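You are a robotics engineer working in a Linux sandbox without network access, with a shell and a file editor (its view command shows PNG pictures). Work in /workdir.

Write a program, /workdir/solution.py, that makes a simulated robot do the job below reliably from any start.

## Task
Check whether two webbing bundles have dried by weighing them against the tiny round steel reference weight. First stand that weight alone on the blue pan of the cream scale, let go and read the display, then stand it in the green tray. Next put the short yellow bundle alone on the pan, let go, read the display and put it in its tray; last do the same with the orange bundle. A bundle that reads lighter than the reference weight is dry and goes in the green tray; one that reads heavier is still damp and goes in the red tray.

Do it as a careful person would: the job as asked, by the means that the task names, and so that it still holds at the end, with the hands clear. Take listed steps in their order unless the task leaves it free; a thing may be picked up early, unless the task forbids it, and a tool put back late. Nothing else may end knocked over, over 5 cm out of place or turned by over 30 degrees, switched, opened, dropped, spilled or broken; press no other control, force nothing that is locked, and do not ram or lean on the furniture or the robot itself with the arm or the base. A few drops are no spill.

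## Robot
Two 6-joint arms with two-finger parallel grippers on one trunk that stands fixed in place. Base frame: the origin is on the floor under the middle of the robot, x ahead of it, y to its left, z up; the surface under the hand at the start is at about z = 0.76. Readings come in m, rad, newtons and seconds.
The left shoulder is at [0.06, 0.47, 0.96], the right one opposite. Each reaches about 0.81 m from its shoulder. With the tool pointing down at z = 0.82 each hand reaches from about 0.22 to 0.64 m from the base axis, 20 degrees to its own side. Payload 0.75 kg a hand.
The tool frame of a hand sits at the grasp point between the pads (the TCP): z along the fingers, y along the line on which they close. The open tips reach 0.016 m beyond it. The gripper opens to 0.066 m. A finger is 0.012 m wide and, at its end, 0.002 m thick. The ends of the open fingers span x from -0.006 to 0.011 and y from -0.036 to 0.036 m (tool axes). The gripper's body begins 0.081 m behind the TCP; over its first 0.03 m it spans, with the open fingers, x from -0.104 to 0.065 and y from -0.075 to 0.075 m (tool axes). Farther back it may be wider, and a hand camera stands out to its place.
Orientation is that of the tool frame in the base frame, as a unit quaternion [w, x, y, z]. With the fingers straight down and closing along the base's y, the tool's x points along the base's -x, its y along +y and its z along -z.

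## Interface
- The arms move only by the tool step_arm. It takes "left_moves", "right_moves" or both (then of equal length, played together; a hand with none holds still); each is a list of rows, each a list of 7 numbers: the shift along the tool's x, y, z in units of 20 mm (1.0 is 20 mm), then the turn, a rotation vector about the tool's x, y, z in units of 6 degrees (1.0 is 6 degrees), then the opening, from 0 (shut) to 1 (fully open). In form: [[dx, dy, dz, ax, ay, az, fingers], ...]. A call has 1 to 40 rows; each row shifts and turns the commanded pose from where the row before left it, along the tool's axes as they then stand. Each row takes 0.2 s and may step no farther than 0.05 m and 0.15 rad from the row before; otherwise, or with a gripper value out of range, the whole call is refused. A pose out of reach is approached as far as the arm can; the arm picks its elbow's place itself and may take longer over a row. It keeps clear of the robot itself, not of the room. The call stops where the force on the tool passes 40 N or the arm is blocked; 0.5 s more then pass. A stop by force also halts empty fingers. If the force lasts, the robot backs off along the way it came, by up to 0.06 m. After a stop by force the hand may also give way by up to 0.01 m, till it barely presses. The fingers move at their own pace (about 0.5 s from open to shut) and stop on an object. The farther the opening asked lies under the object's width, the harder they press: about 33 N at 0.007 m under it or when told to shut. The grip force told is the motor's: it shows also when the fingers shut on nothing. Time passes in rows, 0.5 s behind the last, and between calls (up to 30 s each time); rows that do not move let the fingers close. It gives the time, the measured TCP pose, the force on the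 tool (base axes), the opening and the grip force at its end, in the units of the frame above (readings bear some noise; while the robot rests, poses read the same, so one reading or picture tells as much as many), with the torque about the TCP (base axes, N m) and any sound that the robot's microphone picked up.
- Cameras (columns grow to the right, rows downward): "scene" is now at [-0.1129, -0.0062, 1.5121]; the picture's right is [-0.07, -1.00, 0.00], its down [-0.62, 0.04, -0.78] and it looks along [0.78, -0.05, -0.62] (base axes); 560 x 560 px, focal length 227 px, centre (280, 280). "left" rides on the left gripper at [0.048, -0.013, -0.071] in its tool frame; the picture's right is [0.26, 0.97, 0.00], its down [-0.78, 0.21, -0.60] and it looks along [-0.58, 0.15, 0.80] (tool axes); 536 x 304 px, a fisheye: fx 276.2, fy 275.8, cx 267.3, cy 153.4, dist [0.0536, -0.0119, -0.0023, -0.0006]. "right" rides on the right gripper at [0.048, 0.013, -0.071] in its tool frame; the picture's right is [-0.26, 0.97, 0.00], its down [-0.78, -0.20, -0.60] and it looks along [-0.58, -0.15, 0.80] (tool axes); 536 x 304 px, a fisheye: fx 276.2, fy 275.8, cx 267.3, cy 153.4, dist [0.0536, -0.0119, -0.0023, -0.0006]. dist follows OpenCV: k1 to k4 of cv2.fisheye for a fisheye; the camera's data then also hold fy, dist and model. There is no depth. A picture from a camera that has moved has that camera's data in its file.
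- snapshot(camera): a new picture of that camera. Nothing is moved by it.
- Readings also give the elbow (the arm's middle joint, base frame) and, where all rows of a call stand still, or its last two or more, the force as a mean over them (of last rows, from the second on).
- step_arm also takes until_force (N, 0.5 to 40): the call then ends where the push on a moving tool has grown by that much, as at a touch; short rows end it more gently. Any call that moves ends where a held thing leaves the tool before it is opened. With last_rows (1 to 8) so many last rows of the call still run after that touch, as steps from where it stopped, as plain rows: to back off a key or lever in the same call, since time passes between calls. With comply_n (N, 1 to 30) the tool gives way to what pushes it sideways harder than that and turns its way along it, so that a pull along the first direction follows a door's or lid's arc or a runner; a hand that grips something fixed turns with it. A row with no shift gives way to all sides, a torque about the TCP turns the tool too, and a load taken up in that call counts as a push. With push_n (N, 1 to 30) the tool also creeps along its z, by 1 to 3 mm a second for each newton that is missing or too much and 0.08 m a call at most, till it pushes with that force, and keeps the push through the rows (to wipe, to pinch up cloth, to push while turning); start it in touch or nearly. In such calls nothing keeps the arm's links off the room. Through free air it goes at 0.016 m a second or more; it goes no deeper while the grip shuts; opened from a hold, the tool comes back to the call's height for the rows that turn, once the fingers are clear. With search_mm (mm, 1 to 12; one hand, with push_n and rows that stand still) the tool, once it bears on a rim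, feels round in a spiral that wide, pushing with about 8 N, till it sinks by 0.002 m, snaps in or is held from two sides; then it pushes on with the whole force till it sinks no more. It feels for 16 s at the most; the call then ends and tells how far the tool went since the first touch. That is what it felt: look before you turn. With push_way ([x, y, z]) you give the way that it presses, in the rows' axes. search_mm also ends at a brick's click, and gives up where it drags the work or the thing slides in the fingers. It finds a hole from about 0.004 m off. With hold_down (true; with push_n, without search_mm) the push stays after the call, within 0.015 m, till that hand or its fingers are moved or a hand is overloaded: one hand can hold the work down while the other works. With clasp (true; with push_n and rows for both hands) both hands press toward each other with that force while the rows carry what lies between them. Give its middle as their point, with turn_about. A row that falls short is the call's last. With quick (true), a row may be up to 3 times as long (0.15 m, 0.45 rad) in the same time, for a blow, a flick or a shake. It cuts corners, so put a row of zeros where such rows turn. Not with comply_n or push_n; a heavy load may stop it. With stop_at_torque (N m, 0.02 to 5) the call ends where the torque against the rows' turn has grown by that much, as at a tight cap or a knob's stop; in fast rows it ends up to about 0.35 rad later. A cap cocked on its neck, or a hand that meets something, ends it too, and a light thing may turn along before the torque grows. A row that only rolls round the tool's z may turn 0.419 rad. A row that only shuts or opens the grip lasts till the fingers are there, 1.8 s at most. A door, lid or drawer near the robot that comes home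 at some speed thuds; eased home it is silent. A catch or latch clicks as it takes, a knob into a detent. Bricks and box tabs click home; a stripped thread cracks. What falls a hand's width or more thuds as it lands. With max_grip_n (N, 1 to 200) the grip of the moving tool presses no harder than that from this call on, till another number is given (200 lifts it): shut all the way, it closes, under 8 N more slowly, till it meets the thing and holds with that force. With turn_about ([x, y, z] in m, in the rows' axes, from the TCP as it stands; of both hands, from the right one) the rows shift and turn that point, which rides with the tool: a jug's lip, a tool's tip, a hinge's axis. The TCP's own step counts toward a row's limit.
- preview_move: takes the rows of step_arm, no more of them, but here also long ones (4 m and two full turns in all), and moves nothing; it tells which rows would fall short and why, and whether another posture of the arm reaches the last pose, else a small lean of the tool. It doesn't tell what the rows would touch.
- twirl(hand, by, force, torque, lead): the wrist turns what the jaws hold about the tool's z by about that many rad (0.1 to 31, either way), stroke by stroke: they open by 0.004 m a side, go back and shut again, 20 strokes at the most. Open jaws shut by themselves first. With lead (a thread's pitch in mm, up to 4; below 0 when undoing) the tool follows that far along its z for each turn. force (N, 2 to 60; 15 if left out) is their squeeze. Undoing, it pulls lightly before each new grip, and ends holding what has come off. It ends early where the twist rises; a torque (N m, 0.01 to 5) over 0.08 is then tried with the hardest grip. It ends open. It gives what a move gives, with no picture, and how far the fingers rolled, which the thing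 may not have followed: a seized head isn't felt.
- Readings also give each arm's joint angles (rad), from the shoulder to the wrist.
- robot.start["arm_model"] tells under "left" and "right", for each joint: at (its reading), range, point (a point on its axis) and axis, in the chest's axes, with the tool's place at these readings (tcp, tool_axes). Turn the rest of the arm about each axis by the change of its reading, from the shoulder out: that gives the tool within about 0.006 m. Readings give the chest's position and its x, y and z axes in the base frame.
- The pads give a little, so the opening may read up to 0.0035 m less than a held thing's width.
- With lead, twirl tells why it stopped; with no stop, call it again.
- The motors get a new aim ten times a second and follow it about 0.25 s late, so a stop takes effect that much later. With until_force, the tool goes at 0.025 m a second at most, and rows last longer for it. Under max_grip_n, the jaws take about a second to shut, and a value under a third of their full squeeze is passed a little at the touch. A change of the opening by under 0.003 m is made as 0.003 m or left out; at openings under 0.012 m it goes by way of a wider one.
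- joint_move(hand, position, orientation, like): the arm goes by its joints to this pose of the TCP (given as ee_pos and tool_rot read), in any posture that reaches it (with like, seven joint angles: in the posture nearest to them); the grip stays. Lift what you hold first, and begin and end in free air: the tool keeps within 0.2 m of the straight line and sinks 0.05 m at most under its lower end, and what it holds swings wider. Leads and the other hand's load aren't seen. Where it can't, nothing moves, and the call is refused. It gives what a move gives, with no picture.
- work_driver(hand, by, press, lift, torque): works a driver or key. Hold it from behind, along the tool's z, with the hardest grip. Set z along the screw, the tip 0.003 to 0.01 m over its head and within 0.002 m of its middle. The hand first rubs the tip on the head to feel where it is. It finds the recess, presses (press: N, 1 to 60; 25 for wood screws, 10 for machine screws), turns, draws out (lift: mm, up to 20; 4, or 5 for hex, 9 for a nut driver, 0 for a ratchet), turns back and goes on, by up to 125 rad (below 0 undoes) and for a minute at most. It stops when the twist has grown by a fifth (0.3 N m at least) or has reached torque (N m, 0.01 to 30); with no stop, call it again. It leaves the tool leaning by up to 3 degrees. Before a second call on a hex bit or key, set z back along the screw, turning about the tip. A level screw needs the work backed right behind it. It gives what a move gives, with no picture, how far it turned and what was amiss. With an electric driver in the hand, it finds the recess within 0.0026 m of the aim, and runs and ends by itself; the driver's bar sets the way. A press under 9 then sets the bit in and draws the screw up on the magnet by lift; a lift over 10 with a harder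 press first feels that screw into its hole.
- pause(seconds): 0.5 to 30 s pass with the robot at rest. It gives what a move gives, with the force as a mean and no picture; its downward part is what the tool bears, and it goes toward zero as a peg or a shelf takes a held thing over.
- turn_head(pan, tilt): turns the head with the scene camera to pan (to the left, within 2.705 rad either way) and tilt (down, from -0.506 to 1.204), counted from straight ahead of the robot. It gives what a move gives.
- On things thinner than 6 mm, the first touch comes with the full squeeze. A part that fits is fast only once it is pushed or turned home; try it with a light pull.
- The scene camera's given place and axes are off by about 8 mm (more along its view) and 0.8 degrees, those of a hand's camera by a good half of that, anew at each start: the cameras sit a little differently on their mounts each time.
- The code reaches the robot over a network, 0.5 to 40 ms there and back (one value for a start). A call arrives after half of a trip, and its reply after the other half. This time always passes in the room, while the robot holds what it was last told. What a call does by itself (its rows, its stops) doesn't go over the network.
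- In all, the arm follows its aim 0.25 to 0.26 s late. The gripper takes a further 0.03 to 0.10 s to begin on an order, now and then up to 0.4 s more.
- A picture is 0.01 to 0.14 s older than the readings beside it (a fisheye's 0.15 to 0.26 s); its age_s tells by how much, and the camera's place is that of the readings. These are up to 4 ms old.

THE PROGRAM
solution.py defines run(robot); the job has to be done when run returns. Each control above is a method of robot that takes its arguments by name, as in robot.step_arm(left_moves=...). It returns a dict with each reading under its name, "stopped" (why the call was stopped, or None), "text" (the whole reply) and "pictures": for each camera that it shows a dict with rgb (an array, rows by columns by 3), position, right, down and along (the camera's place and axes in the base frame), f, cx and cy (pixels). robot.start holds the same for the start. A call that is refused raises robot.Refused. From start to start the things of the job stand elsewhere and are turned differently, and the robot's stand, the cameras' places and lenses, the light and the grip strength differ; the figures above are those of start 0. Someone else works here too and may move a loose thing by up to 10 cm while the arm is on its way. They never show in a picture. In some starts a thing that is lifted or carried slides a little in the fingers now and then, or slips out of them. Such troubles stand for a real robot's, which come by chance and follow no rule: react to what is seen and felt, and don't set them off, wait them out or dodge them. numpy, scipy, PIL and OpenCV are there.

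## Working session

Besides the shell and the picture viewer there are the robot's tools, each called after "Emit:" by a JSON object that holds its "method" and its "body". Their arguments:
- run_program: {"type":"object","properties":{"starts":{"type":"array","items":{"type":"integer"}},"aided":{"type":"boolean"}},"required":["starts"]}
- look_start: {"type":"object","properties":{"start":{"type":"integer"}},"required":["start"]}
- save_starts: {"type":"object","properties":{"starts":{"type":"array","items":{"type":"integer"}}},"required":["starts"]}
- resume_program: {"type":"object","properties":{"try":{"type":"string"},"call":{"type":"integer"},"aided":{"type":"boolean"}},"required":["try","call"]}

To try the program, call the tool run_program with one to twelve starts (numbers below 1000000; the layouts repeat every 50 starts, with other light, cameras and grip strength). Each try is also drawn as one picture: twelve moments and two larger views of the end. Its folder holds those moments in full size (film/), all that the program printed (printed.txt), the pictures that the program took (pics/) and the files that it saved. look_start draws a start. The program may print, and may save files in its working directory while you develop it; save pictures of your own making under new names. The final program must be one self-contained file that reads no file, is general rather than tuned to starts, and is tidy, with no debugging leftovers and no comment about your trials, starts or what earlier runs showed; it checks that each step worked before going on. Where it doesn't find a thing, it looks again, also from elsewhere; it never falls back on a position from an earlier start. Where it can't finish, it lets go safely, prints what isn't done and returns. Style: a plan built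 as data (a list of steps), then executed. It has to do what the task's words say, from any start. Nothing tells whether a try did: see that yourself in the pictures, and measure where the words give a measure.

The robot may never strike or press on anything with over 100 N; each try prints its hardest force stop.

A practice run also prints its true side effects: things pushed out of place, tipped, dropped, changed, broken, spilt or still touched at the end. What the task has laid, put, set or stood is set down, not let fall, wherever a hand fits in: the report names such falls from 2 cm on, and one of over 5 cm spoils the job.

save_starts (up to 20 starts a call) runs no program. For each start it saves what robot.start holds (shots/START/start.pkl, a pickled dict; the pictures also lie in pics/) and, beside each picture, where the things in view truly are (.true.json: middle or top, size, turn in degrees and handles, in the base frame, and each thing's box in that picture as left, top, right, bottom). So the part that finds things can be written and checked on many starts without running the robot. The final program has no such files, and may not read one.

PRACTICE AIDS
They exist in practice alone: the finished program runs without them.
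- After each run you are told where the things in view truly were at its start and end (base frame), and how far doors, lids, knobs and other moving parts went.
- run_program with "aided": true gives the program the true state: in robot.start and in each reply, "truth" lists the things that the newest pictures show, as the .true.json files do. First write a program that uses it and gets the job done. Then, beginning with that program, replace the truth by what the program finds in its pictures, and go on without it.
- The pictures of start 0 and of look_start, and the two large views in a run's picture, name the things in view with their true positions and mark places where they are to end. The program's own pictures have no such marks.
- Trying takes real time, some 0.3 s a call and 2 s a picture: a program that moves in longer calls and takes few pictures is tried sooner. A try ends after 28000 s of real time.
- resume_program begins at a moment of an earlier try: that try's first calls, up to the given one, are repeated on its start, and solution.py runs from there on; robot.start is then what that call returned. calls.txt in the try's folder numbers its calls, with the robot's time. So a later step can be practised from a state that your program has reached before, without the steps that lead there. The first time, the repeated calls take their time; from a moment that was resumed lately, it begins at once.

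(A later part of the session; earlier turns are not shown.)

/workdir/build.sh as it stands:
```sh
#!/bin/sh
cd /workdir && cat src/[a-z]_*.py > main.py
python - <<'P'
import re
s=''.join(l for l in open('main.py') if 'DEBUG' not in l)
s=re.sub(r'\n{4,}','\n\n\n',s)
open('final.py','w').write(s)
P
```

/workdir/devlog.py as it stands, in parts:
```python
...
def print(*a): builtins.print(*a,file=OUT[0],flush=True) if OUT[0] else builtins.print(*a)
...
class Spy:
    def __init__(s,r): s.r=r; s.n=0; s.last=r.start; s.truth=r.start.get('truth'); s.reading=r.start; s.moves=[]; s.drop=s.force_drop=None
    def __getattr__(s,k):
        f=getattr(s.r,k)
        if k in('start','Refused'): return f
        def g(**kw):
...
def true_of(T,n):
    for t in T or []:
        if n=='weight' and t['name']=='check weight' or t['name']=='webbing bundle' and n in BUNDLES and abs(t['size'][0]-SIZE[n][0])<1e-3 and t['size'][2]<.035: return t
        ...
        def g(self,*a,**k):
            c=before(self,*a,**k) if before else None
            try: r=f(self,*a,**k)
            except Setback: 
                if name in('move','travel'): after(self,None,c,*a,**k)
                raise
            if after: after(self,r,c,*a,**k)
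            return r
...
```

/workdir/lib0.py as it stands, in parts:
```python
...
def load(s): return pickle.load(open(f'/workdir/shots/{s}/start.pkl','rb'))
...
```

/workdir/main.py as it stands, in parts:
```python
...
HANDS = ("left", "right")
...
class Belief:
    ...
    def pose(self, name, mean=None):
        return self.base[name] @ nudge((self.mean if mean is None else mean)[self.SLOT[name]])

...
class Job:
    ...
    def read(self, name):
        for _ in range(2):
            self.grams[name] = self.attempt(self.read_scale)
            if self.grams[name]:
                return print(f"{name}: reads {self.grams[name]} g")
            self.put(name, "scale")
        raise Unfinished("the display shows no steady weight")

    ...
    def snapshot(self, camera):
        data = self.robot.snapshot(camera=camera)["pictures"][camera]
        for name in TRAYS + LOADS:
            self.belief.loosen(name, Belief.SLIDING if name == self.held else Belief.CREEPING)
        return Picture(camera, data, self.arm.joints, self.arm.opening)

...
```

```bash
cd /workdir && python - <<'P'
s=open('devlog.py').read()
s=s.replace("""    def __init__(s,r): s.r=r; s.n=0; s.last=r.start;""","""    def __init__(s,r):
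        s.start=dict(r.start)
        if 'left' not in (r.start.get('pictures') or {}): s.start['pictures']={h:r.snapshot(camera=h)['pictures'][h] for h in HANDS}
        s.r=r; s.n=0; s.last=r.start;""")
open('devlog.py','w').write(s)
P
./build.sh; cat dev_solution.py; sed -n 1,5p runs/012_start14/calls.txt; sed -n 78,90p runs/012_start14/calls.txt; cat solution.py
```

```text
import sys
sys.path.insert(0, '/workdir')
import devlog
def run(robot):
    devlog.run(robot)
1 1.7 s joint_move
2 3.4 s joint_move
3 4.5 s turn_head
4 5.5 s pause
5 5.6 s snapshot
78 123.2 s step_arm
79 125.1 s step_arm
80 127.2 s step_arm
81 127.3 s snapshot
82 130.7 s step_arm
83 133.0 s step_arm
84 133.8 s joint_move
85 136.9 s step_arm
86 139.0 s step_arm
87 139.0 s snapshot
88 143.8 s step_arm
89 143.8 s snapshot
90 147.3 s step_arm
import sys
sys.path.insert(0, '/workdir')
import devlog
def run(robot):
    devlog.run(robot)
```

Emit:
{"method": "run_program", "body": {"starts": [6,7,8,10], "aided": true}}

```text
start 6: the program ran to its end; ended at 423 s after 257 calls; force stops 1, the hardest at 40 N; side effects: none; picture: runs/020_start6/film.png
truly, at the start (base frame, m): check weight middle [0.335, -0.476, 0.78], turned -60.0 degrees; counting scale pan top [0.58, 0.042, 0.864], turned -90.0 degrees; green pass tray top [0.45, -0.28, 0.764], turned 90.0 degrees; webbing bundle middle [0.449, -0.46, 0.772], turned -10.0 degrees; webbing bundle middle [0.351, 0.361, 0.775], turned 81.0 degrees; red reject tray top [0.52, 0.33, 0.764], turned 90.0 degrees; counting scale tare button middle [0.383, -0.048, 0.829], slid to -0.0 (shut 0.0, open 0.004); pass tray middle [0.45, -0.28, 0.79], turned 90.0 degrees; counting scale middle [0.525, 0.042, 0.812], turned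 -90.0 degrees; webbing bundle middle [0.679, -0.28, 0.864], turned 92.0 degrees; reject tray middle [0.52, 0.33, 0.79], turned 90.0 degrees
truly, at the end (base frame, m): check weight middle [0.444, -0.201, 0.784], turned -28.0 degrees; counting scale pan top [0.58, 0.043, 0.864], turned -90.0 degrees; green pass tray top [0.452, -0.28, 0.764], turned 90.0 degrees; webbing bundle middle [0.463, -0.308, 0.776], turned -44.0 degrees; webbing bundle middle [0.537, 0.318, 0.779], turned -90.0 degrees; red reject tray top [0.52, 0.33, 0.764], turned 90.0 degrees; pass tray middle [0.452, -0.28, 0.79], turned 90.0 degrees; reject tray middle [0.52, 0.33, 0.79], turned 90.0 degrees
truly, parts that move: counting scale tare button slides from 0 (shut) to 4 (open) mm: -0 at the start, -0 to -0 on the way, -0 at the end
weight: set down, scale
weight: reads 100 g
weight: set down, green
yellow: set down, scale
setback: the right arm stopped: stopped in row 7 (right hand): the force on the tool passed its limit at 40 N (the readings are from after the stop); the commanded pose is now the measured one
yellow: reads 72 g
yellow: set down, green
orange: set down, scale
orange: reads 160 g
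orange: set down, red
Done: weight in the green tray, yellow in the green tray, orange in the red tray
calls 257 pictures 74 time 422.6

start 7: the program ran to its end; ended at 440 s after 263 calls; force stops 0; side effects: none; picture: runs/020_start7/film.png
truly, at the start (base frame, m): check weight middle [0.321, -0.494, 0.78], turned 172.0 degrees; counting scale pan top [0.58, 0.042, 0.864], turned -90.0 degrees; green pass tray top [0.45, -0.28, 0.764], turned 90.0 degrees; webbing bundle middle [0.47, -0.493, 0.772], turned -70.0 degrees; webbing bundle middle [0.35, 0.32, 0.775], turned 90.0 degrees; red reject tray top [0.52, 0.33, 0.764], turned 90.0 degrees; counting scale tare button middle [0.383, -0.048, 0.829], slid to -0.0 (shut 0.0, open 0.004); counting scale middle [0.525, 0.042, 0.812], turned -90.0 degrees; pass tray middle [0.45, -0.28, 0.79], turned 90.0 degrees; reject tray middle [0.52, 0.33, 0.79], turned 90.0 degrees
truly, at the end (base frame, m): check weight middle [0.427, -0.201, 0.784], turned -143.0 degrees; counting scale pan top [0.58, 0.042, 0.864], turned -90.0 degrees; green pass tray top [0.453, -0.278, 0.764], turned 90.0 degrees; webbing bundle middle [0.466, -0.26, 0.776], turned 58.0 degrees; webbing bundle middle [0.535, 0.336, 0.779], turned 91.0 degrees; red reject tray top [0.522, 0.329, 0.764], turned 90.0 degrees; pass tray middle [0.453, -0.278, 0.79], turned 90.0 degrees; reject tray middle [0.522, 0.329, 0.79], turned 90.0 degrees
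truly, parts that move: counting scale tare button slides from 0 (shut) to 4 (open) mm: -0 at the start, -0 to -0 on the way, -0 at the end
weight: set down, scale
weight: reads 100 g
weight: set down, green
yellow: set down, scale
yellow: reads 72 g
yellow: set down, green
orange: set down, scale
orange: reads 160 g
orange: set down, red
Done: weight in the green tray, yellow in the green tray, orange in the red tray
calls 263 pictures 75 time 439.5

start 8: the program ran to its end; ended at 480 s after 289 calls; force stops 0; side effects: none; picture: runs/020_start8/film.png
truly, at the start (base frame, m): check weight middle [0.355, -0.472, 0.78], turned -60.0 degrees; counting scale pan top [0.58, 0.042, 0.864], turned -90.0 degrees; green pass tray top [0.45, -0.28, 0.764], turned 90.0 degrees; webbing bundle middle [0.475, -0.455, 0.772], turned 170.0 degrees; webbing bundle middle [0.35, 0.32, 0.775], turned 90.0 degrees; red reject tray top [0.52, 0.33, 0.764], turned 90.0 degrees; pass tray middle [0.45, -0.28, 0.79], turned 90.0 degrees; counting scale tare button middle [0.383, -0.048, 0.829], slid to -0.0 (shut 0.0, open 0.004); webbing bundle middle [0.679, -0.28, 0.864], turned 92.0 degrees; counting scale middle [0.525, 0.042, 0.812], turned -90.0 degrees; webbing bundle middle [0.679, -0.28, 0.784], turned 90.0 degrees; webbing bundle middle [0.79, -0.28, 0.864], turned 91.0 degrees; webbing bundle middle [0.79, -0.207, 0.824], turned 179.0 degrees; webbing bundle middle [0.79, -0.28, 0.824], turned -179.0 degrees
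truly, at the end (base frame, m): check weight middle [0.435, -0.202, 0.784], turned -30.0 degrees; counting scale pan top [0.58, 0.043, 0.864], turned -90.0 degrees; green pass tray top [0.454, -0.278, 0.764], turned 90.0 degrees; webbing bundle middle [0.465, -0.262, 0.776], turned -136.0 degrees; webbing bundle middle [0.543, 0.32, 0.779], turned -91.0 degrees; red reject tray top [0.535, 0.33, 0.764], turned 90.0 degrees; pass tray middle [0.454, -0.278, 0.79], turned 90.0 degrees; reject tray middle [0.535, 0.33, 0.79], turned 90.0 degrees
truly, parts that move: counting scale tare button slides from 0 (shut) to 4 (open) mm: -0 at the start, -0 to -0 on the way, -0 at the end
weight: set down, scale
weight: reads 100 g
weight: set down, green
yellow: set down, scale
yellow: reads 72 g
yellow: set down, green
setback: orange is not seen where it was
setback: no hand can take orange from where it lies
orange: set down, scale
orange: reads 160 g
orange: set down, red
Done: weight in the green tray, yellow in the green tray, orange in the red tray
calls 289 pictures 84 time 480.3

start 10: the program ran to its end; ended at 436 s after 267 calls; force stops 0; side effects: none; picture: runs/020_start10/film.png
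truly, at the start (base frame, m): check weight middle [0.368, -0.468, 0.78], turned 126.0 degrees; counting scale pan top [0.58, 0.042, 0.864], turned -90.0 degrees; green pass tray top [0.45, -0.28, 0.764], turned 90.0 degrees; webbing bundle middle [0.493, -0.5, 0.772], turned 93.0 degrees; webbing bundle middle [0.352, 0.334, 0.775], turned -95.0 degrees; red reject tray top [0.52, 0.33, 0.764], turned 90.0 degrees; counting scale tare button middle [0.383, -0.048, 0.829], slid to -0.0 (shut 0.0, open 0.004); pass tray middle [0.45, -0.28, 0.79], turned 90.0 degrees; webbing bundle middle [0.679, -0.28, 0.864], turned 92.0 degrees; counting scale middle [0.525, 0.042, 0.812], turned -90.0 degrees; webbing bundle middle [0.679, -0.28, 0.784], turned 90.0 degrees; webbing bundle middle [0.649, -0.585, 0.864], turned 88.0 degrees; webbing bundle middle [0.79, -0.28, 0.864], turned 91.0 degrees
truly, at the end (base frame, m): check weight middle [0.452, -0.204, 0.784], turned 161.0 degrees; counting scale pan top [0.58, 0.043, 0.864], turned -90.0 degrees; green pass tray top [0.451, -0.278, 0.764], turned 90.0 degrees; webbing bundle middle [0.411, -0.26, 0.776], turned -77.0 degrees; webbing bundle middle [0.538, 0.324, 0.779], turned 90.0 degrees; red reject tray top [0.52, 0.33, 0.764], turned 90.0 degrees; pass tray middle [0.451, -0.278, 0.79], turned 90.0 degrees; reject tray middle [0.52, 0.33, 0.79], turned 90.0 degrees
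truly, parts that move: counting scale tare button slides from 0 (shut) to 4 (open) mm: -0 at the start, -0 to -0 on the way, -0 at the end
weight: set down, scale
weight: reads 100 g
weight: set down, green
yellow: set down, scale
yellow: reads 72 g
yellow: set down, green
orange: set down, scale
orange: reads 160 g
orange: set down, red
Done: weight in the green tray, yellow in the green tray, orange in the red tray
calls 267 pictures 76 time 435.7
```

```bash
cd /workdir && grep -n -B14 -A12 "force on the tool passed" runs/020_start6/dev.txt | cut -c1-220 | head -60
```

```text
73- #102   look30 yellow ok change [-0.0 0.6 -0.4] [-0.0 0.2 -0.1] true-err [3.2 3.9 0.7] z0.772 -0.1 [('y', 0.016, 0.96, True)] 0.2s
74- #103 r move [ 0.423 -0.455  0.802] h-12 t10 r14 err [-0.1 -0.4 0.9] rot [0.0 -0.0 0.0] F[3.7 -0.6 7.8] op58.0
75- #104 r move [ 0.423 -0.455  0.796] h-12 t10 r14 err [0.4 0.3 -0.2] rot [-0.0 -0.3 0.1] F[4.4 -0.8 6.9] op58.0
76- #110 touch err -1.7 F[4.2 -0.1 2.6]
77- #112 r move [ 0.426 -0.457  0.815] h-14 t11 r14 err [-1.1 -0.4 -0.1] rot [-0.0 0.0 0.3] F[-2.9 -0.1 -12.3] op40.7
78- #113   look31 yellow ok change [-0.8 0.0 1.4] [-0.8 -0.6 0.7] true-err [2.9 6.0 2.0] z0.802 0.3 [('y', 0.016, 0.97, True)] 0.3s
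79- #114 r trav [ 0.526 -0.055  0.943] h-5 t12 r13 err [0.5 0.2 5.9] rot [-0.4 -0.1 0.0] F[20.1 17.2 3.8] op40.7
80- #115   look32 yellow ok change [0.1 -0.1 -0.3] [-0.3 -0.5 0.2] true-err [1.4 3.1 0.3] z0.937 1.0 [('y', 0.016, 0.97, True)] 0.3s
81- #116 r move [ 0.526 -0.055  0.923] h-5 t12 r13 err [-1.0 0.3 -0.1] rot [-0.2 -0.1 0.4] F[25.9 22.8 3.2] op40.5
82- #127 touch err 2.2 F[2.1 2.8 0.8]
83- #127 let go [ 0.526 -0.054  0.888] h-5 t13 r14 thing [ 0.553 -0.049  0.865] tilt 0.7
84- #129 r move [ 0.526 -0.053  0.924] h-5 t13 r14 err [0.5 0.5 -1.9] rot [0.1 0.2 0.1] F[1.8 1.3 -8.0] op57.4
85- #130   look33 yellow ok change [-1.1 0.6 -1.9] [0.2 0.0 0.6] true-err [0.7 1.9 0.5] z0.876 -0.4 [('y', 0.016, 0.96, True)] 0.2s
86->> yellow: set down, scale
87:   !! 131 stopped in row 7 (right hand): the force on the tool passed its limit at 40 N (the readings are from after the stop); the commanded pose is now the measured one []
88- #131 r trav [0.35  0.041 0.933] h60 t20 r0 err [157.4 -80.0 28.2] rot [5.1 -0.8 55.5] F[-9.4 -8.9 -1.2] op57.4
89:>> setback: the right arm stopped: stopped in row 7 (right hand): the force on the tool passed its limit at 40 N (the readings are from after the stop); the commanded pose is now the measured one
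90- #132 r move [ 0.507 -0.039  1.001] h2 t14 r12 err [-6.9 -8.4 3.0] rot [-1.0 -0.9 0.4] F[10.2 10.1 -2.7] op57.4
91- #134 r trav [0.35  0.041 0.933] h60 t20 r0 err [0.9 1.5 1.7] rot [-0.2 -0.2 -0.1] F[8.0 14.5 4.0] op57.4
92- #137   look34 scale ok change [2.4 -3.7 -9.6] [-0.5 0.1 -0.0]   0.8s
93- #139   look35 scale ok change [0.6 1.2 -1.0] [0.3 0.0 0.2]   0.7s
94->> yellow: reads 72 g
95- grip yellow right [ 0.549 -0.051  0.892] h-3 t30 r4 op66 gap12 off2 C1.6 ('green', (), False)
96- #140 r trav [ 0.442 -0.063  0.976] h15 t20 r0 err [-0.9 1.3 -0.6] rot [-0.4 0.0 -0.1] F[6.7 9.1 0.4] op66.1
97- #141   look36 yellow ok change [1.7 0.5 7.8] [-0.0 0.5 -0.4] true-err [-1.0 1.3 0.5] z0.876 -0.1 [('y', 0.016, 0.91, True)] 0.2s
98- #143   look37 yellow ok change [1.1 -0.1 0.8] [0.0 -0.1 0.1] true-err [-1.2 1.3 0.5] z0.876 0.1 [('y', 0.016, 0.91, True)] 0.2s
99- grip yellow right [ 0.548 -0.051  0.892] h-2 t30 r4 op66 gap12 off2 C1.5 ('green', (), False)
100- #144 r trav [ 0.497 -0.049  0.963] h-2 t30 r4 err [-3.1 -0.9 3.3] rot [-0.2 0.3 -0.1] F[-12.6 -16.6 -6.4] op66.1
101- #145   look38 yellow ok change [-1.2 0.7 1.0] [0.0 0.1 -0.1] true-err [-1.2 1.3 0.5] z0.876 0.0 [('y', 0.016, 0.94, True)] 0.2s
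```

```bash
cd /workdir && grep -n -B14 -A40 "orange is not seen" runs/020_start8/dev.txt | cut -c1-220 | head -90
```

```text
114- #172 let go [ 0.454 -0.272  0.789] h41 t21 r9 thing [ 0.46  -0.261  0.764] tilt 0.6
115- #174 r move [ 0.454 -0.272  0.824] h41 t21 r9 err [0.3 -1.2 2.2] rot [0.5 -0.2 0.1] F[-2.4 0.6 -9.5] op65.9
116- #175   look45 yellow ok change [-0.0 1.3 1.8] [-0.1 0.2 -0.4] true-err [-4.5 1.2 0.6] z0.776 -0.3 [('y', 0.016, 0.95, True)] 0.3s
117->> yellow: set down, green
118- grip orange left [0.352 0.315 0.788] h91 t20 r-5 op66 gap2 off-11 C7.7 ('scale', (), False)
119- #176 r trav [ 0.27 -0.42  1.08] h-0 t0 r0 err [1.0 2.4 -0.1] rot [-0.5 -0.3 -0.8] F[4.5 3.3 0.4] op65.9
120- #177 l trav [0.371 0.242 0.928] h90 t0 r0 err [-0.6 0.4 3.4] rot [0.3 0.2 0.1] F[-9.2 8.7 -4.3] op65.9
121- #178   look46 orange ok change [-1.4 -0.6 4.2] [-0.1 0.1 0.2] true-err [3.7 6.0 0.0] z0.775 -0.0 [('o', 0.016, 0.87, True)] 0.3s
122- #180   look47 orange ok change [-0.0 0.2 0.6] [-0.1 -0.4 0.1] true-err [3.6 6.2 0.0] z0.775 0.3 [('o', 0.016, 0.85, True)] 0.2s
123- grip orange left [0.353 0.337 0.788] h-91 t20 r5 op66 gap2 off11 C7.7 ('scale', (), False)
124- #182 l trav [0.354 0.378 0.864] h-91 t20 r5 err [1.8 -0.8 2.4] rot [-0.5 0.1 0.2] F[4.4 -2.0 0.3] op65.9
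125- #183   look48 orange ok change [4.2 2.7 -1.5] [0.2 -0.1 0.7] true-err [3.1 4.8 0.1] z0.775 -0.1 [('o', 0.016, 0.92, True)] 0.3s
126- #184 l move [0.352 0.335 0.834] h-92 t20 r5 err [0.5 -0.0 0.3] rot [-0.3 0.2 0.3] F[4.3 1.1 6.3] op65.9
127- #185   look49 orange FAIL change [-0.0 0.0 0.0] [-0.0 0.0 0.0] true-err [-12.9 -46.2 0.1] z0.775 0.9 [('o', 0.016, 0.11, False)] 0.2s
128:>> setback: orange is not seen where it was
129- #186 l move [0.352 0.335 0.915] h-92 t20 r5 err [-0.1 0.7 1.9] rot [-0.5 0.2 -0.0] F[-0.9 -0.2 -9.9] op65.9
130- grip orange left [0.352 0.324 0.788] h92 t20 r-5 op66 gap2 off-1 C7.4 ('scale', (), False)
131- #189 l trav [0.371 0.242 0.928] h90 t0 r0 err [-0.2 0.9 0.5] rot [-0.1 -0.1 -0.2] F[0.6 0.3 -1.6] op65.9
132- #190   look50 orange ok change [45.8 -17.5 -0.3] [0.2 0.1 -0.9] true-err [3.9 5.9 0.0] z0.775 0.7 [('o', 0.016, 0.12, False), ('o', 0.065, 0.86, True)] 0.7s
133- #192   look51 orange ok change [0.3 0.1 -0.1] [-0.1 -0.5 -0.1] true-err [3.5 6.3 0.0] z0.775 0.7 [('o', 0.016, 0.87, True)] 0.2s
134- no grip
135->> setback: no hand can take orange from where it lies
136- #193 l move [0.372 0.25  0.97 ] h91 t-0 r0 err [-0.0 0.2 2.0] rot [-0.1 -0.1 0.1] F[-0.9 1.3 -10.0] op65.9
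137- no grip
138- #195 l trav [0.285 0.381 0.928] h-15 t0 r0 err [0.7 -0.8 1.5] rot [0.2 -0.3 0.0] F[1.2 -1.9 -1.3] op65.9
139- #196   look52 orange ok change [-1.4 6.1 2.8] [1.6 0.4 -0.1] true-err [-9.8 5.5 0.0] z0.775 0.4 [('o', 0.016, 0.86, True)] 0.5s
140- #198   look53 orange ok change [-0.1 0.2 0.4] [0.0 0.0 0.0] true-err [-9.9 5.5 0.0] z0.775 0.4 [('o', 0.016, 0.88, True)] 0.3s
141- grip orange left [0.355 0.366 0.788] h91 t20 r-5 op66 gap2 off-11 C9.6 ('scale', (), False)
142- #199 l trav [0.356 0.325 0.864] h91 t20 r-5 err [-0.3 1.1 1.7] rot [-0.0 0.3 -0.2] F[-6.3 5.9 -2.4] op65.9
143- #200   look54 orange ok change [0.5 -2.0 0.1] [0.5 -0.8 0.5] true-err [3.1 9.3 0.0] z0.775 1.2 [('o', 0.016, 0.82, True)] 0.4s
144- #201 l move [0.368 0.37  0.834] h92 t20 r-5 err [0.4 -0.3 0.5] rot [0.1 0.1 0.1] F[3.4 -3.4 6.5] op65.9
145- #202   look55 orange ok change [1.2 3.5 0.8] [0.0 -0.3 -0.2] true-err [3.5 9.5 0.0] z0.775 1.0 [('o', 0.016, 0.85, True)] 0.3s
146- #203 l move [0.368 0.37  0.819] h92 t20 r-5 err [1.7 -0.6 0.7] rot [0.1 0.2 0.0] F[4.2 -2.2 5.9] op65.9
147- #204   look56 orange ok change [-0.1 0.7 -0.3] [-0.2 -0.0 -0.1] true-err [3.5 10.3 0.0] z0.775 0.7 [('o', 0.016, 0.79, True)] 0.3s
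148- #205 l move [0.368 0.371 0.819] h91 t20 r-5 err [-0.0 0.4 1.0] rot [-0.1 0.2 -0.3] F[12.3 -7.4 -5.9] op65.9
149- #206   look57 orange ok change [-0.2 0.4 0.4] [-0.2 0.1 -0.0] true-err [3.5 10.7 0.0] z0.775 0.5 [('o', 0.016, 0.87, True)] 0.3s
150- #207 l move [0.368 0.371 0.803] h91 t20 r-5 err [0.0 -0.1 -0.9] rot [-0.1 0.0 0.0] F[2.6 -1.8 7.0] op65.9
151- #208 l move [0.368 0.371 0.788] h91 t20 r-5 err [-0.1 -0.6 -0.8] rot [-0.1 0.0 0.4] F[2.5 -4.6 6.4] op65.9
152- #210 l move [0.369 0.371 0.817] h91 t20 r-5 err [0.6 -1.5 -0.6] rot [-0.2 0.2 -0.2] F[-2.3 0.7 -11.4] op55.7
153- #211   look58 orange ok change [1.1 -2.6 0.1] [-0.8 0.7 -0.5] true-err [5.4 12.5 -0.5] z0.805 -0.7 [('o', 0.016, 0.94, True)] 0.4s
154- #212 l trav [0.567 0.131 0.946] h1 t21 r-4 err [-1.5 1.4 -0.9] rot [-0.4 0.4 -0.1] F[-6.5 4.4 -3.1] op55.7
155- #213   look59 orange ok change [-0.2 0.1 0.0] [-0.2 0.2 -0.1] true-err [19.8 17.2 11.0] z0.922 0.2 [('o', 0.016, 0.76, True)] 0.4s
156- #214 l move [0.567 0.13  0.926] h1 t21 r-4 err [-1.4 0.4 -3.4] rot [-0.3 0.8 -0.1] F[5.9 -4.4 5.1] op55.7
157- #222 touch err 10.9 F[-10.0 9.1 -5.5]
158- #222 let go [0.563 0.132 0.891] h1 t20 r-3 thing [0.575 0.13  0.864] tilt 1.7
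159- #224 l move [0.563 0.132 0.932] h1 t20 r-3 err [-0.1 0.6 2.7] rot [-0.0 -0.2 -0.2] F[-4.3 4.3 -8.6] op65.6
160- #225   look60 orange ok change [1.1 1.6 2.6] [0.3 -2.3 1.6] true-err [12.6 20.2 0.0] z0.879 -0.1 [('o', 0.016, 0.87, True)] 0.3s
161->> orange: set down, scale
162- #226 l trav [0.35  0.118 0.937] h-45 t10 r0 err [0.8 2.0 0.3] rot [-0.4 -0.1 -0.3] F[0.2 -1.1 6.1] op65.6
163- #228   look61 scale ok change [15.7 8.0 -4.5] [0.3 -0.9 1.3]   0.8s
164- #230   look62 scale FAIL change [0.0 -0.0 0.0] [-0.0 -0.0 0.0]   0.8s
165- #231 l trav [0.377 0.13  0.937] h-90 t10 r0 err [0.6 -0.1 1.4] rot [-0.6 -0.0 0.1] F[3.7 -4.6 1.3] op65.6
166- #233   look63 scale ok change [-0.1 -7.4 1.9] [-0.8 -0.5 -0.6]   0.8s
167- #235   look64 scale ok change [0.2 -1.3 -0.5] [-0.2 -0.2 -0.1]   0.8s
168- #236 l trav [0.36  0.09  0.942] h-0 t0 r0 err [0.8 0.2 1.1] rot [-0.0 -0.2 0.1] F[0.9 -1.2 0.0] op65.6
```

```bash
cd /workdir && ls *.py | tr '\n' ' '; cat loadlog.py 2>/dev/null | head -30; python - <<'P'
import pickle,sys,glob,numpy as np
sys.path.insert(0,'/workdir')
import devlog
log=pickle.load(open('runs/020_start8/log.pkl','rb'))
for i in (46,48,49,50,56,57,58):
    e=log[i]
    print(i,[(t['name'],np.round(t['centre'],4).tolist(),t['yaw'],t['size']) for t in e['truth'] if t['name']=='reject tray' or (t['name']=='webbing bundle' and t['size'][2]<.035)])
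    b=e['b']; print('    bel',b.pose('orange')[:3,3],b.pose('red')[:3,3], np.degrees(np.arctan2(b.pose('red')[1,0],b.pose('red')[0,0])))
P
```

```text
an1.py an2.py an3.py bc.py cal1.py cal2.py cal3.py col.py col2.py col3.py d1.py dev.py dev_solution.py devlog.py e1.py e2.py e3.py e4.py e5.py ed1.py fallback1.py final.py fing.py fr.py lib0.py m1.py m2.py m3.py m4.py m5.py m6.py main.py meas.py mont.py pnp0.py raw.py show.py solution.py t_band.py t_c2.py t_c3.py t_crate.py t_grip.py t_hover.py t_l2.py t_lean.py t_lie.py t_plan.py t_replay.py t_scene.py t_see.py t_spots.py t_wide.py t_y.py tab.py v_spots.py vis0.py wc.py wprof.py ws.py wt.py x_drop.py x_drop2.py 46 [('webbing bundle', [0.465, -0.262, 0.776], -136.0, [0.154, 0.04, 0.025]), ('webbing bundle', [0.35, 0.32, 0.775], 90.0, [0.19, 0.06, 0.03]), ('reject tray', [0.52, 0.33, 0.79], 90.0, [0.244, 0.224, 0.06])]
    bel [0.354 0.326 0.76 ] [0.521 0.333 0.76 ] -0.16500751511047013
48 [('webbing bundle', [0.465, -0.262, 0.776], -136.0, [0.154, 0.04, 0.025]), ('webbing bundle', [0.35, 0.32, 0.775], 90.0, [0.19, 0.06, 0.03]), ('reject tray', [0.52, 0.33, 0.79], 90.0, [0.244, 0.224, 0.06])]
    bel [0.353 0.325 0.76 ] [0.522 0.334 0.76 ] -0.23919517952646013
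49 [('webbing bundle', [0.465, -0.262, 0.776], -136.0, [0.154, 0.04, 0.025]), ('webbing bundle', [0.366, 0.371, 0.775], 89.0, [0.19, 0.06, 0.03]), ('reject tray', [0.52, 0.33, 0.79], 90.0, [0.244, 0.224, 0.06])]
    bel [0.353 0.325 0.76 ] [0.522 0.334 0.76 ] -0.23919517952646013
50 [('webbing bundle', [0.465, -0.262, 0.776], -136.0, [0.154, 0.04, 0.025]), ('webbing bundle', [0.366, 0.371, 0.775], 89.0, [0.19, 0.06, 0.03]), ('reject tray', [0.52, 0.33, 0.79], 90.0, [0.244, 0.224, 0.06])]
    bel [0.37  0.377 0.76 ] [0.522 0.334 0.76 ] 0.09292689353543425
56 [('webbing bundle', [0.465, -0.262, 0.776], -136.0, [0.154, 0.04, 0.025]), ('webbing bundle', [0.366, 0.371, 0.775], 89.0, [0.19, 0.06, 0.03]), ('reject tray', [0.525, 0.33, 0.79], 90.0, [0.244, 0.224, 0.06])]
    bel [0.37  0.381 0.76 ] [0.522 0.334 0.76 ] -0.2916995117682915
57 [('webbing bundle', [0.465, -0.262, 0.776], -136.0, [0.154, 0.04, 0.025]), ('webbing bundle', [0.366, 0.371, 0.775], 89.0, [0.19, 0.06, 0.03]), ('reject tray', [0.525, 0.33, 0.79], 90.0, [0.244, 0.224, 0.06])]
    bel [0.37  0.382 0.76 ] [0.522 0.334 0.76 ] -0.3406249227368953
58 [('webbing bundle', [0.465, -0.262, 0.776], -136.0, [0.154, 0.04, 0.025]), ('webbing bundle', [0.367, 0.369, 0.805], 90.0, [0.19, 0.06, 0.03]), ('reject tray', [0.535, 0.33, 0.79], 89.0, [0.244, 0.224, 0.06])]
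    bel [-0.002 -0.001  0.029] [0.522 0.334 0.76 ] -0.3380591322853848
```

```bash
cd /workdir && python show.py runs/020_start8 50 54 56 57 2>&1 | tail -3; cat show.py
```

```text
    run=sorted(glob.glob(f'runs/*{sys.argv[1]}'))[-1]; L=pickle.load(open(run+'/log.pkl','rb')); ims=[]
        ~~~~~~~~~~~~~~~~~~~~~~~~~~~~~~~~~~~~~~~~~^^^^
IndexError: list index out of range
# show.py RUN i j k ... : montage of logged looks with the belief drawn in
from cal2 import *
import sys,glob
run=sorted(glob.glob(f'runs/*{sys.argv[1]}'))[-1]; L=pickle.load(open(run+'/log.pkl','rb')); ims=[]
ids=[]
for a in sys.argv[2:]: ids+=list(range(int(a.split('-')[0]),int(a.split('-')[-1])+1))
z=2 if len(ids)<=4 else 1
for i in ids:
    e=L[i]; p=e['p']; b=e['b'] or (L[i+1]['b0'] if i+1<len(L) else e['b0'])
    names=[n for n in SIZE if b.knows(n) and (b.holder[n] in(None,p.camera))]
    im=draw(b,p,names,z=2)
    if z==1: im=cv2.resize(im,None,fx=.6,fy=.6,interpolation=cv2.INTER_AREA)
    if p.camera=='scene': H,W=(608,1072) if z==2 else (365,643); im=cv2.resize(im[im.shape[0]//5:im.shape[0]//5+im.shape[1]*H//W],(W,H))
    cv2.putText(im,f"{i} {e['name']} {e['ok']}",(4,20),0,.7,(255,0,0),2); ims.append(im)
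mont(ims,2 if z==2 else 3)
```

```bash
cd /workdir && cat > an4.py <<'P'
import pickle,sys,glob,numpy as np,re
sys.path.insert(0,'/workdir')
import devlog
class U(pickle.Unpickler):
    def find_class(s,m,n):
        try: return super().find_class(m,n)
        except Exception: return type(n,(),{'__setstate__':lambda s,d:None})
def rect(t):
    a=np.radians(t['yaw']); R=np.array([[np.cos(a),-np.sin(a)],[np.sin(a),np.cos(a)]]); s=np.array(t['size'][:2])/2
    u=np.linspace(-1,1,60); P=np.vstack([np.c_[u,u*0+k] for k in(-1,1)]+[np.c_[u*0+k,u] for k in(-1,1)])*s
    if t['name']=='check weight': P=.012*np.c_[np.cos(u*np.pi),np.sin(u*np.pi)]
    return P@R.T+t['centre'][:2]
for f in sorted(glob.glob('runs/*/log.pkl')):
    try: L=U(open(f,'rb')).load()
    except Exception as e: continue
    last={}; things={}
    for i,e in enumerate(L):
        if not isinstance(e,dict) or not e.get('truth'): continue
        for t in e['truth']:
            if t['name'] in('reject tray','pass tray','counting scale'): things[t['name']]=t
        for n in('weight','yellow','orange'):
            t=devlog.true_of(e['truth'],n)
            if e.get('held')==n: last.pop(n,None); continue
            if not t: continue
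            things[n]=t
            if n in last and np.linalg.norm(np.subtract(t['centre'],last[n]['centre']))>.02 and t['tilt']<5 and abs(t['centre'][2]-last[n]['centre'][2])<.003:
                A=rect(t); g={k:round(float(np.linalg.norm(A[:,None]-rect(o)[None],axis=2).min()*1e3)) for k,o in things.items() if k!=n}
                k=min(g,key=g.get)
                print(f[5:-8],i,n,last[n]['centre'],'->',t['centre'],'d%.0f'%(1e3*np.linalg.norm(np.subtract(t['centre'],last[n]['centre']))),'dyaw',t['yaw']-last[n]['yaw'],k,g[k])
            last[n]=t
P
python an4.py; python show.py 020_start8 50 54 56 57
```

```text
008_start0 9 weight [0.365, -0.493, 0.78] -> [0.334, -0.577, 0.78] d90 dyaw 4.0 yellow 119
009_start20 28 yellow [0.462, -0.484, 0.772] -> [0.406, -0.472, 0.772] d57 dyaw -1.0 pass tray 17
009_start27 21 weight [0.496, -0.065, 0.884] -> [0.55, 0.011, 0.884] d93 dyaw -355.0 counting scale 111
009_start9 30 yellow [0.512, -0.492, 0.772] -> [0.554, -0.489, 0.772] d42 dyaw -5.0 pass tray 11
012_start12 7 weight [0.329, -0.503, 0.78] -> [0.339, -0.568, 0.78] d66 dyaw 5.0 yellow 88
012_start33 5 weight [0.442, -0.537, 0.78] -> [0.366, -0.515, 0.78] d79 dyaw -1.0 pass tray 51
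014_start1010 47 yellow [0.517, 0.013, 0.876] -> [0.474, -0.038, 0.876] d67 dyaw -1.0 counting scale 1
016_start16 6 yellow [0.493, -0.55, 0.772] -> [0.406, -0.553, 0.772] d87 dyaw -1.0 pass tray 23
017_start14 17 weight [0.511, -0.005, 0.884] -> [0.584, 0.011, 0.884] d75 dyaw 333.0 counting scale 61
017_start4 5 weight [0.321, -0.439, 0.78] -> [0.361, -0.504, 0.78] d76 dyaw -1.0 yellow 43
020_start10 5 weight [0.368, -0.468, 0.78] -> [0.426, -0.479, 0.78] d59 dyaw 1.0 yellow 34
020_start7 7 weight [0.321, -0.494, 0.78] -> [0.333, -0.556, 0.78] d63 dyaw 0.0 yellow 118
020_start8 49 orange [0.35, 0.32, 0.775] -> [0.366, 0.371, 0.775] d53 dyaw -1.0 reject tray 11
```

View /workdir/v/m.png

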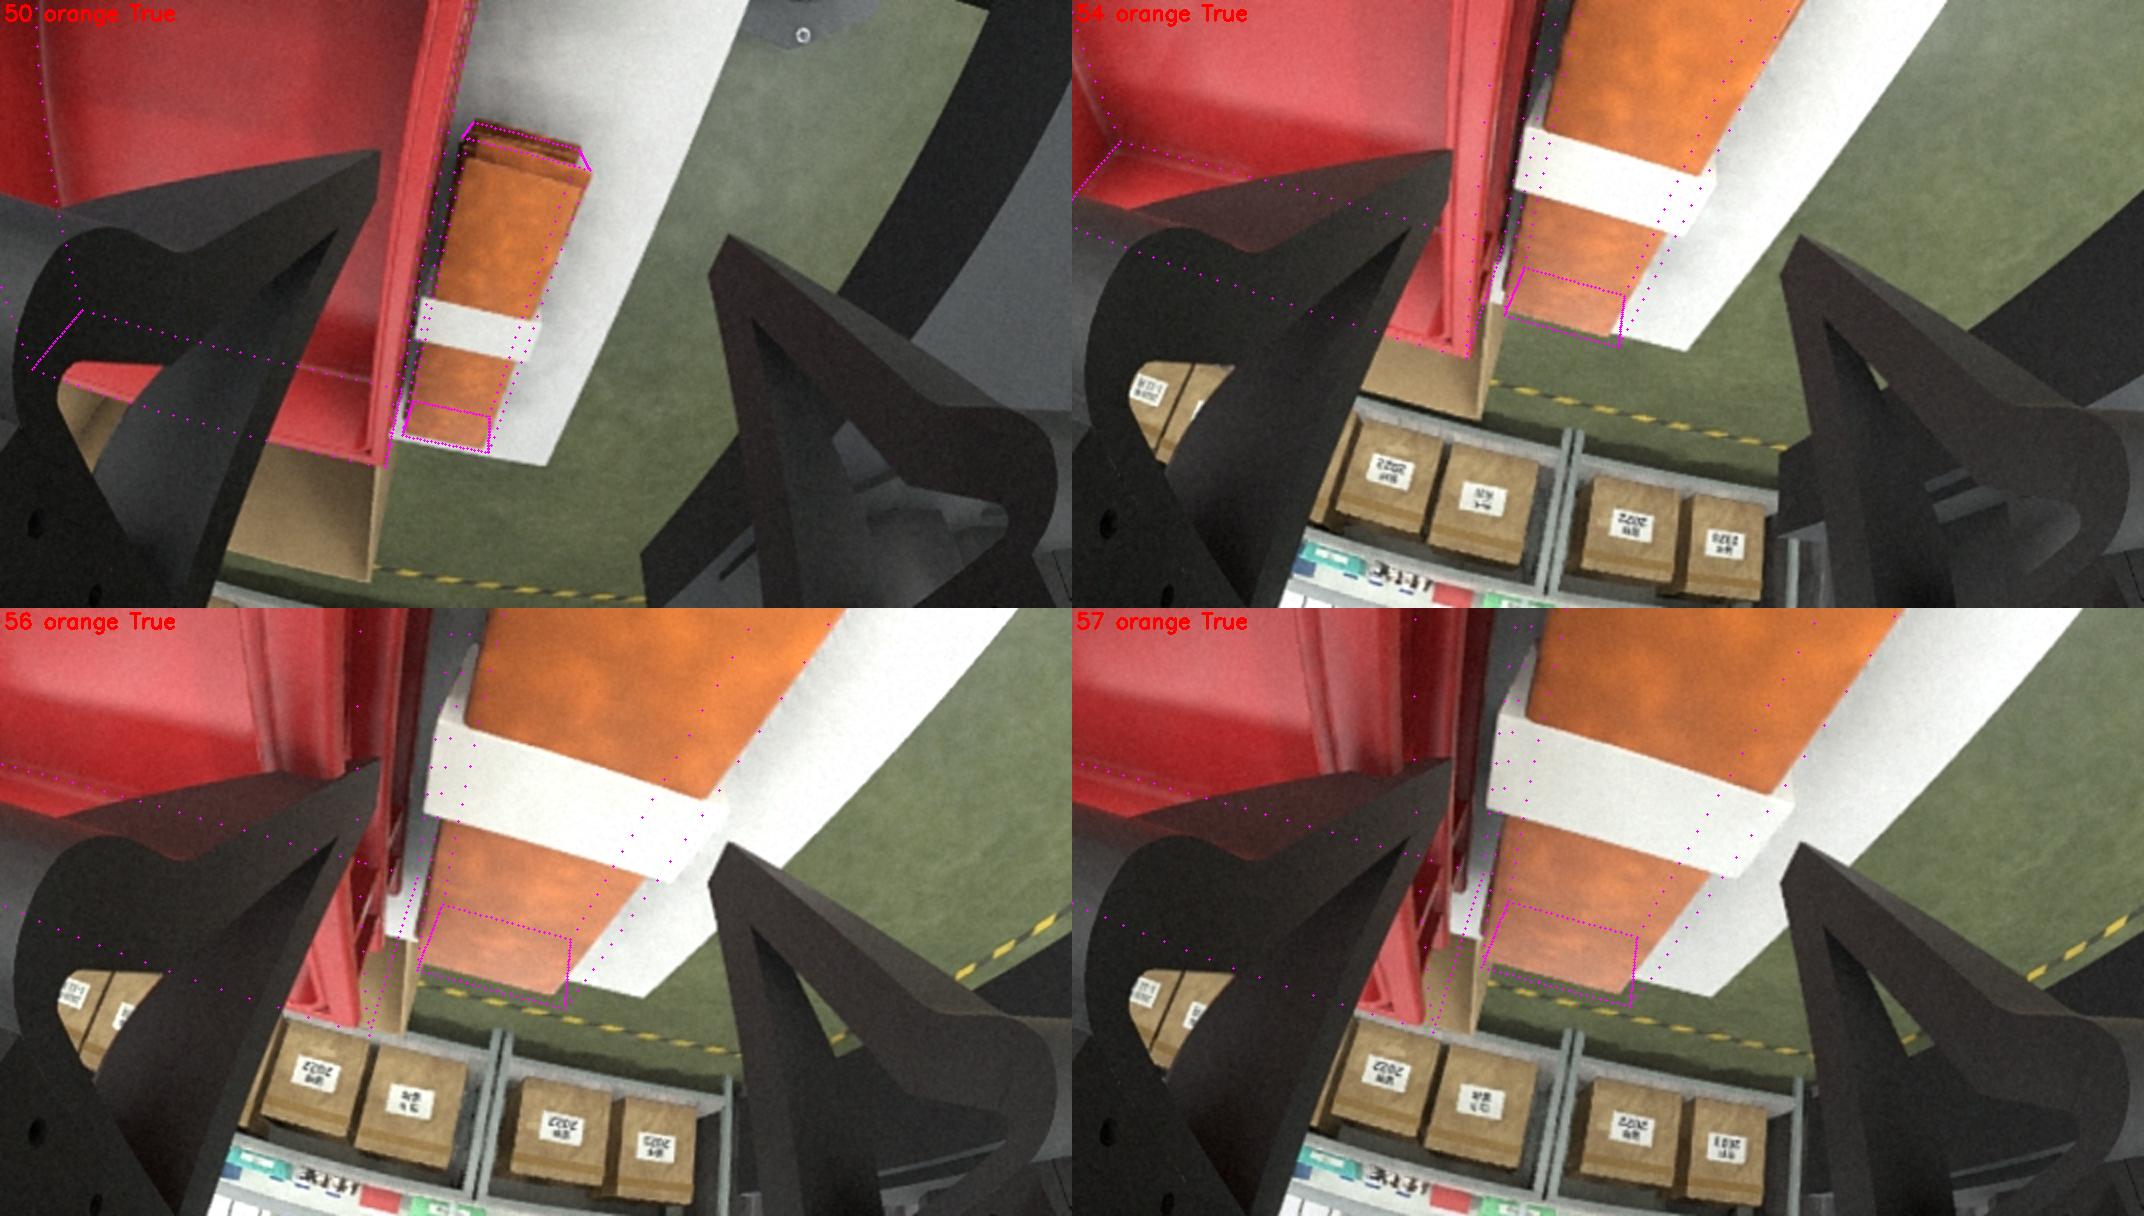

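```bash
cd /workdir && cat t_plan.py; cat ed1.py
```

```text
from main import *
import main,json,time,sys
from dev import find
np.set_printoptions(suppress=True,precision=3,linewidth=200)
def world(s):
    T=sum([json.load(open(f'shots/{s}/pics/000_{c}.true.json'))['things'] for c in ('scene','left','right')],[]); b=Belief()
    for n,tn in (('green','green pass tray'),('red','red reject tray')):
        t=find(T,tn)['top']; b.reset(n,shift(t[0],t[1],.76),np.full(6,3e-4))
    t=find(T,'counting scale pan')['top']; b.reset('scale',shift(t[0]-.055,t[1],.76),np.full(6,3e-4)); dy=t[1]-.043
    for n,L in (('yellow',.154),('orange',.19)):
        t=find(T,'webbing bundle',L); b.reset(n,shift(*t['centre'][:2],.76)@turn('z',np.radians(t['yaw'])),np.full(6,3e-4))
    t=find(T,'check weight'); b.reset('weight',shift(*t['centre'][:2],.76),np.full(6,3e-4))
    b.clutter=np.array([[(.265,-.28+dy-.86),(.76,-.28+dy-.46)],[(.558,-.75+dy),(.76,-.15+dy)]])
    return b
def descr(T):
    z=T[:3,2]; x=-T[:3,0]; h=np.arctan2(x[1],x[0]); l=(turn('z',-h)@T)[:3,2]
    return '%s hd%4.0f tilt%3.0f roll%3.0f'%(T[:3,3],np.degrees(h),np.degrees(np.arctan2(l[0],-l[2])),np.degrees(np.arcsin(T[2,1])))
def step(b,n,pl,quiet=False):
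    used=Counter()
    for k in range(5):
        t=time.time(); hf='left' if b.pose(pl)[1,3]>b.pose('scale')[1,3] else 'right'
        g=best_grip(b,n,{a:c*(1+used[a]) for a,c in ways_to(b,n,pl).items()})
        if not g: print('  ',n,pl,'NONE',b.pose(n)[:3,3],b.pose(n)[:3,2],round(time.time()-t,1)); return None
        L=Landing(b,n,g.aim); P=b.pose(n)@g.tool; c,sp=L.best(g.hand,g.tool,g.opening); F=floor_of(b,g.aim.place)[0]; Q=F@sp@g.tool; used[g.aim]+=1
        gp=Surroundings(b,n,b.pose(n)[:3,3]).gap(P,g.opening)
        if not quiet: print('  ',n[:3],pl[:3],'S'*g.aim.on_side+g.aim.place[:3]+'*'*len(g.aim.takers),g.hand[0],'C%.1f'%g.cost,descr(P),'op%.0f clr%3.0f off%3.0f'%(g.opening*1e3,gp*1e3,g.tool[0,3]*1e3),'q6 %.1f'%joints_for(g.hand,P)[5],'->',descr(Q),'c%.1f clr%.0f'%(c,1e3*L.around.gap(Q,g.opening)),np.round(joints_for(g.hand,Q)[2:],1),'%.1fs'%(time.time()-t))
        b=b.supposing(n,F@sp)
        if b.covers(pl,b.pose(n)[:3,3]) and not b.toppled(n): return b
    print('LOOP')
if __name__=='__main__':
  for s in map(int,sys.argv[2:]):
    b=world(s); print(s,end=''); mode=sys.argv[1]
    if mode=='y':
        for n in BUNDLES: step(b,n,'scale')
    elif mode in 'nx':
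        for n,pl in [('weight','scale'),('weight','green'),('yellow','scale'),('yellow','green' if mode=='n' else 'red'),('orange','scale'),('orange','red' if mode=='n' else 'green')]: b=step(b,n,pl) or b
    else:
        rng=np.random.default_rng(s)
        for k in range(4):
            p={'t':b.pose('weight')[:2,3]+rng.uniform(-.04,.04,2),'p':b.pose('scale')[:2,3]+[.03,0]+rng.uniform(-.08,.08,2),'g':b.pose('green')[:2,3]+rng.uniform(-.088,.088,2),'s':b.pose('scale')[:2,3]+[rng.uniform(-.13,.02),-.177+rng.uniform(-.004,.004)],'G':b.pose('scale')[:2,3]+[rng.uniform(-.13,.02),-.177+rng.uniform(-.009,.009)]}[mode]
            step(b.supposing('weight',shift(*p,0)@turn('z',rng.uniform(0,6.28))@(np.eye(4) if mode=='G' else posture('weight',True))),'weight',{'t':'scale','p':['scale','green'][k%2],'g':['scale','green'][k%2],'s':'green','G':'green'}[mode])
import re
def sub(f,a,b,n=1):
    s=open('src/'+f).read(); assert s.count(a)>=1,(f,a); assert n==0 or s.count(a)==n,(f,a,s.count(a)); open('src/'+f,'w').write(s.replace(a,b))
def between(f,a,b,new):
    s=open('src/'+f).read(); i=s.index(a); j=s.index(b,i+1) if b else len(s); open('src/'+f,'w').write(s[:i]+new+s[j:])
```

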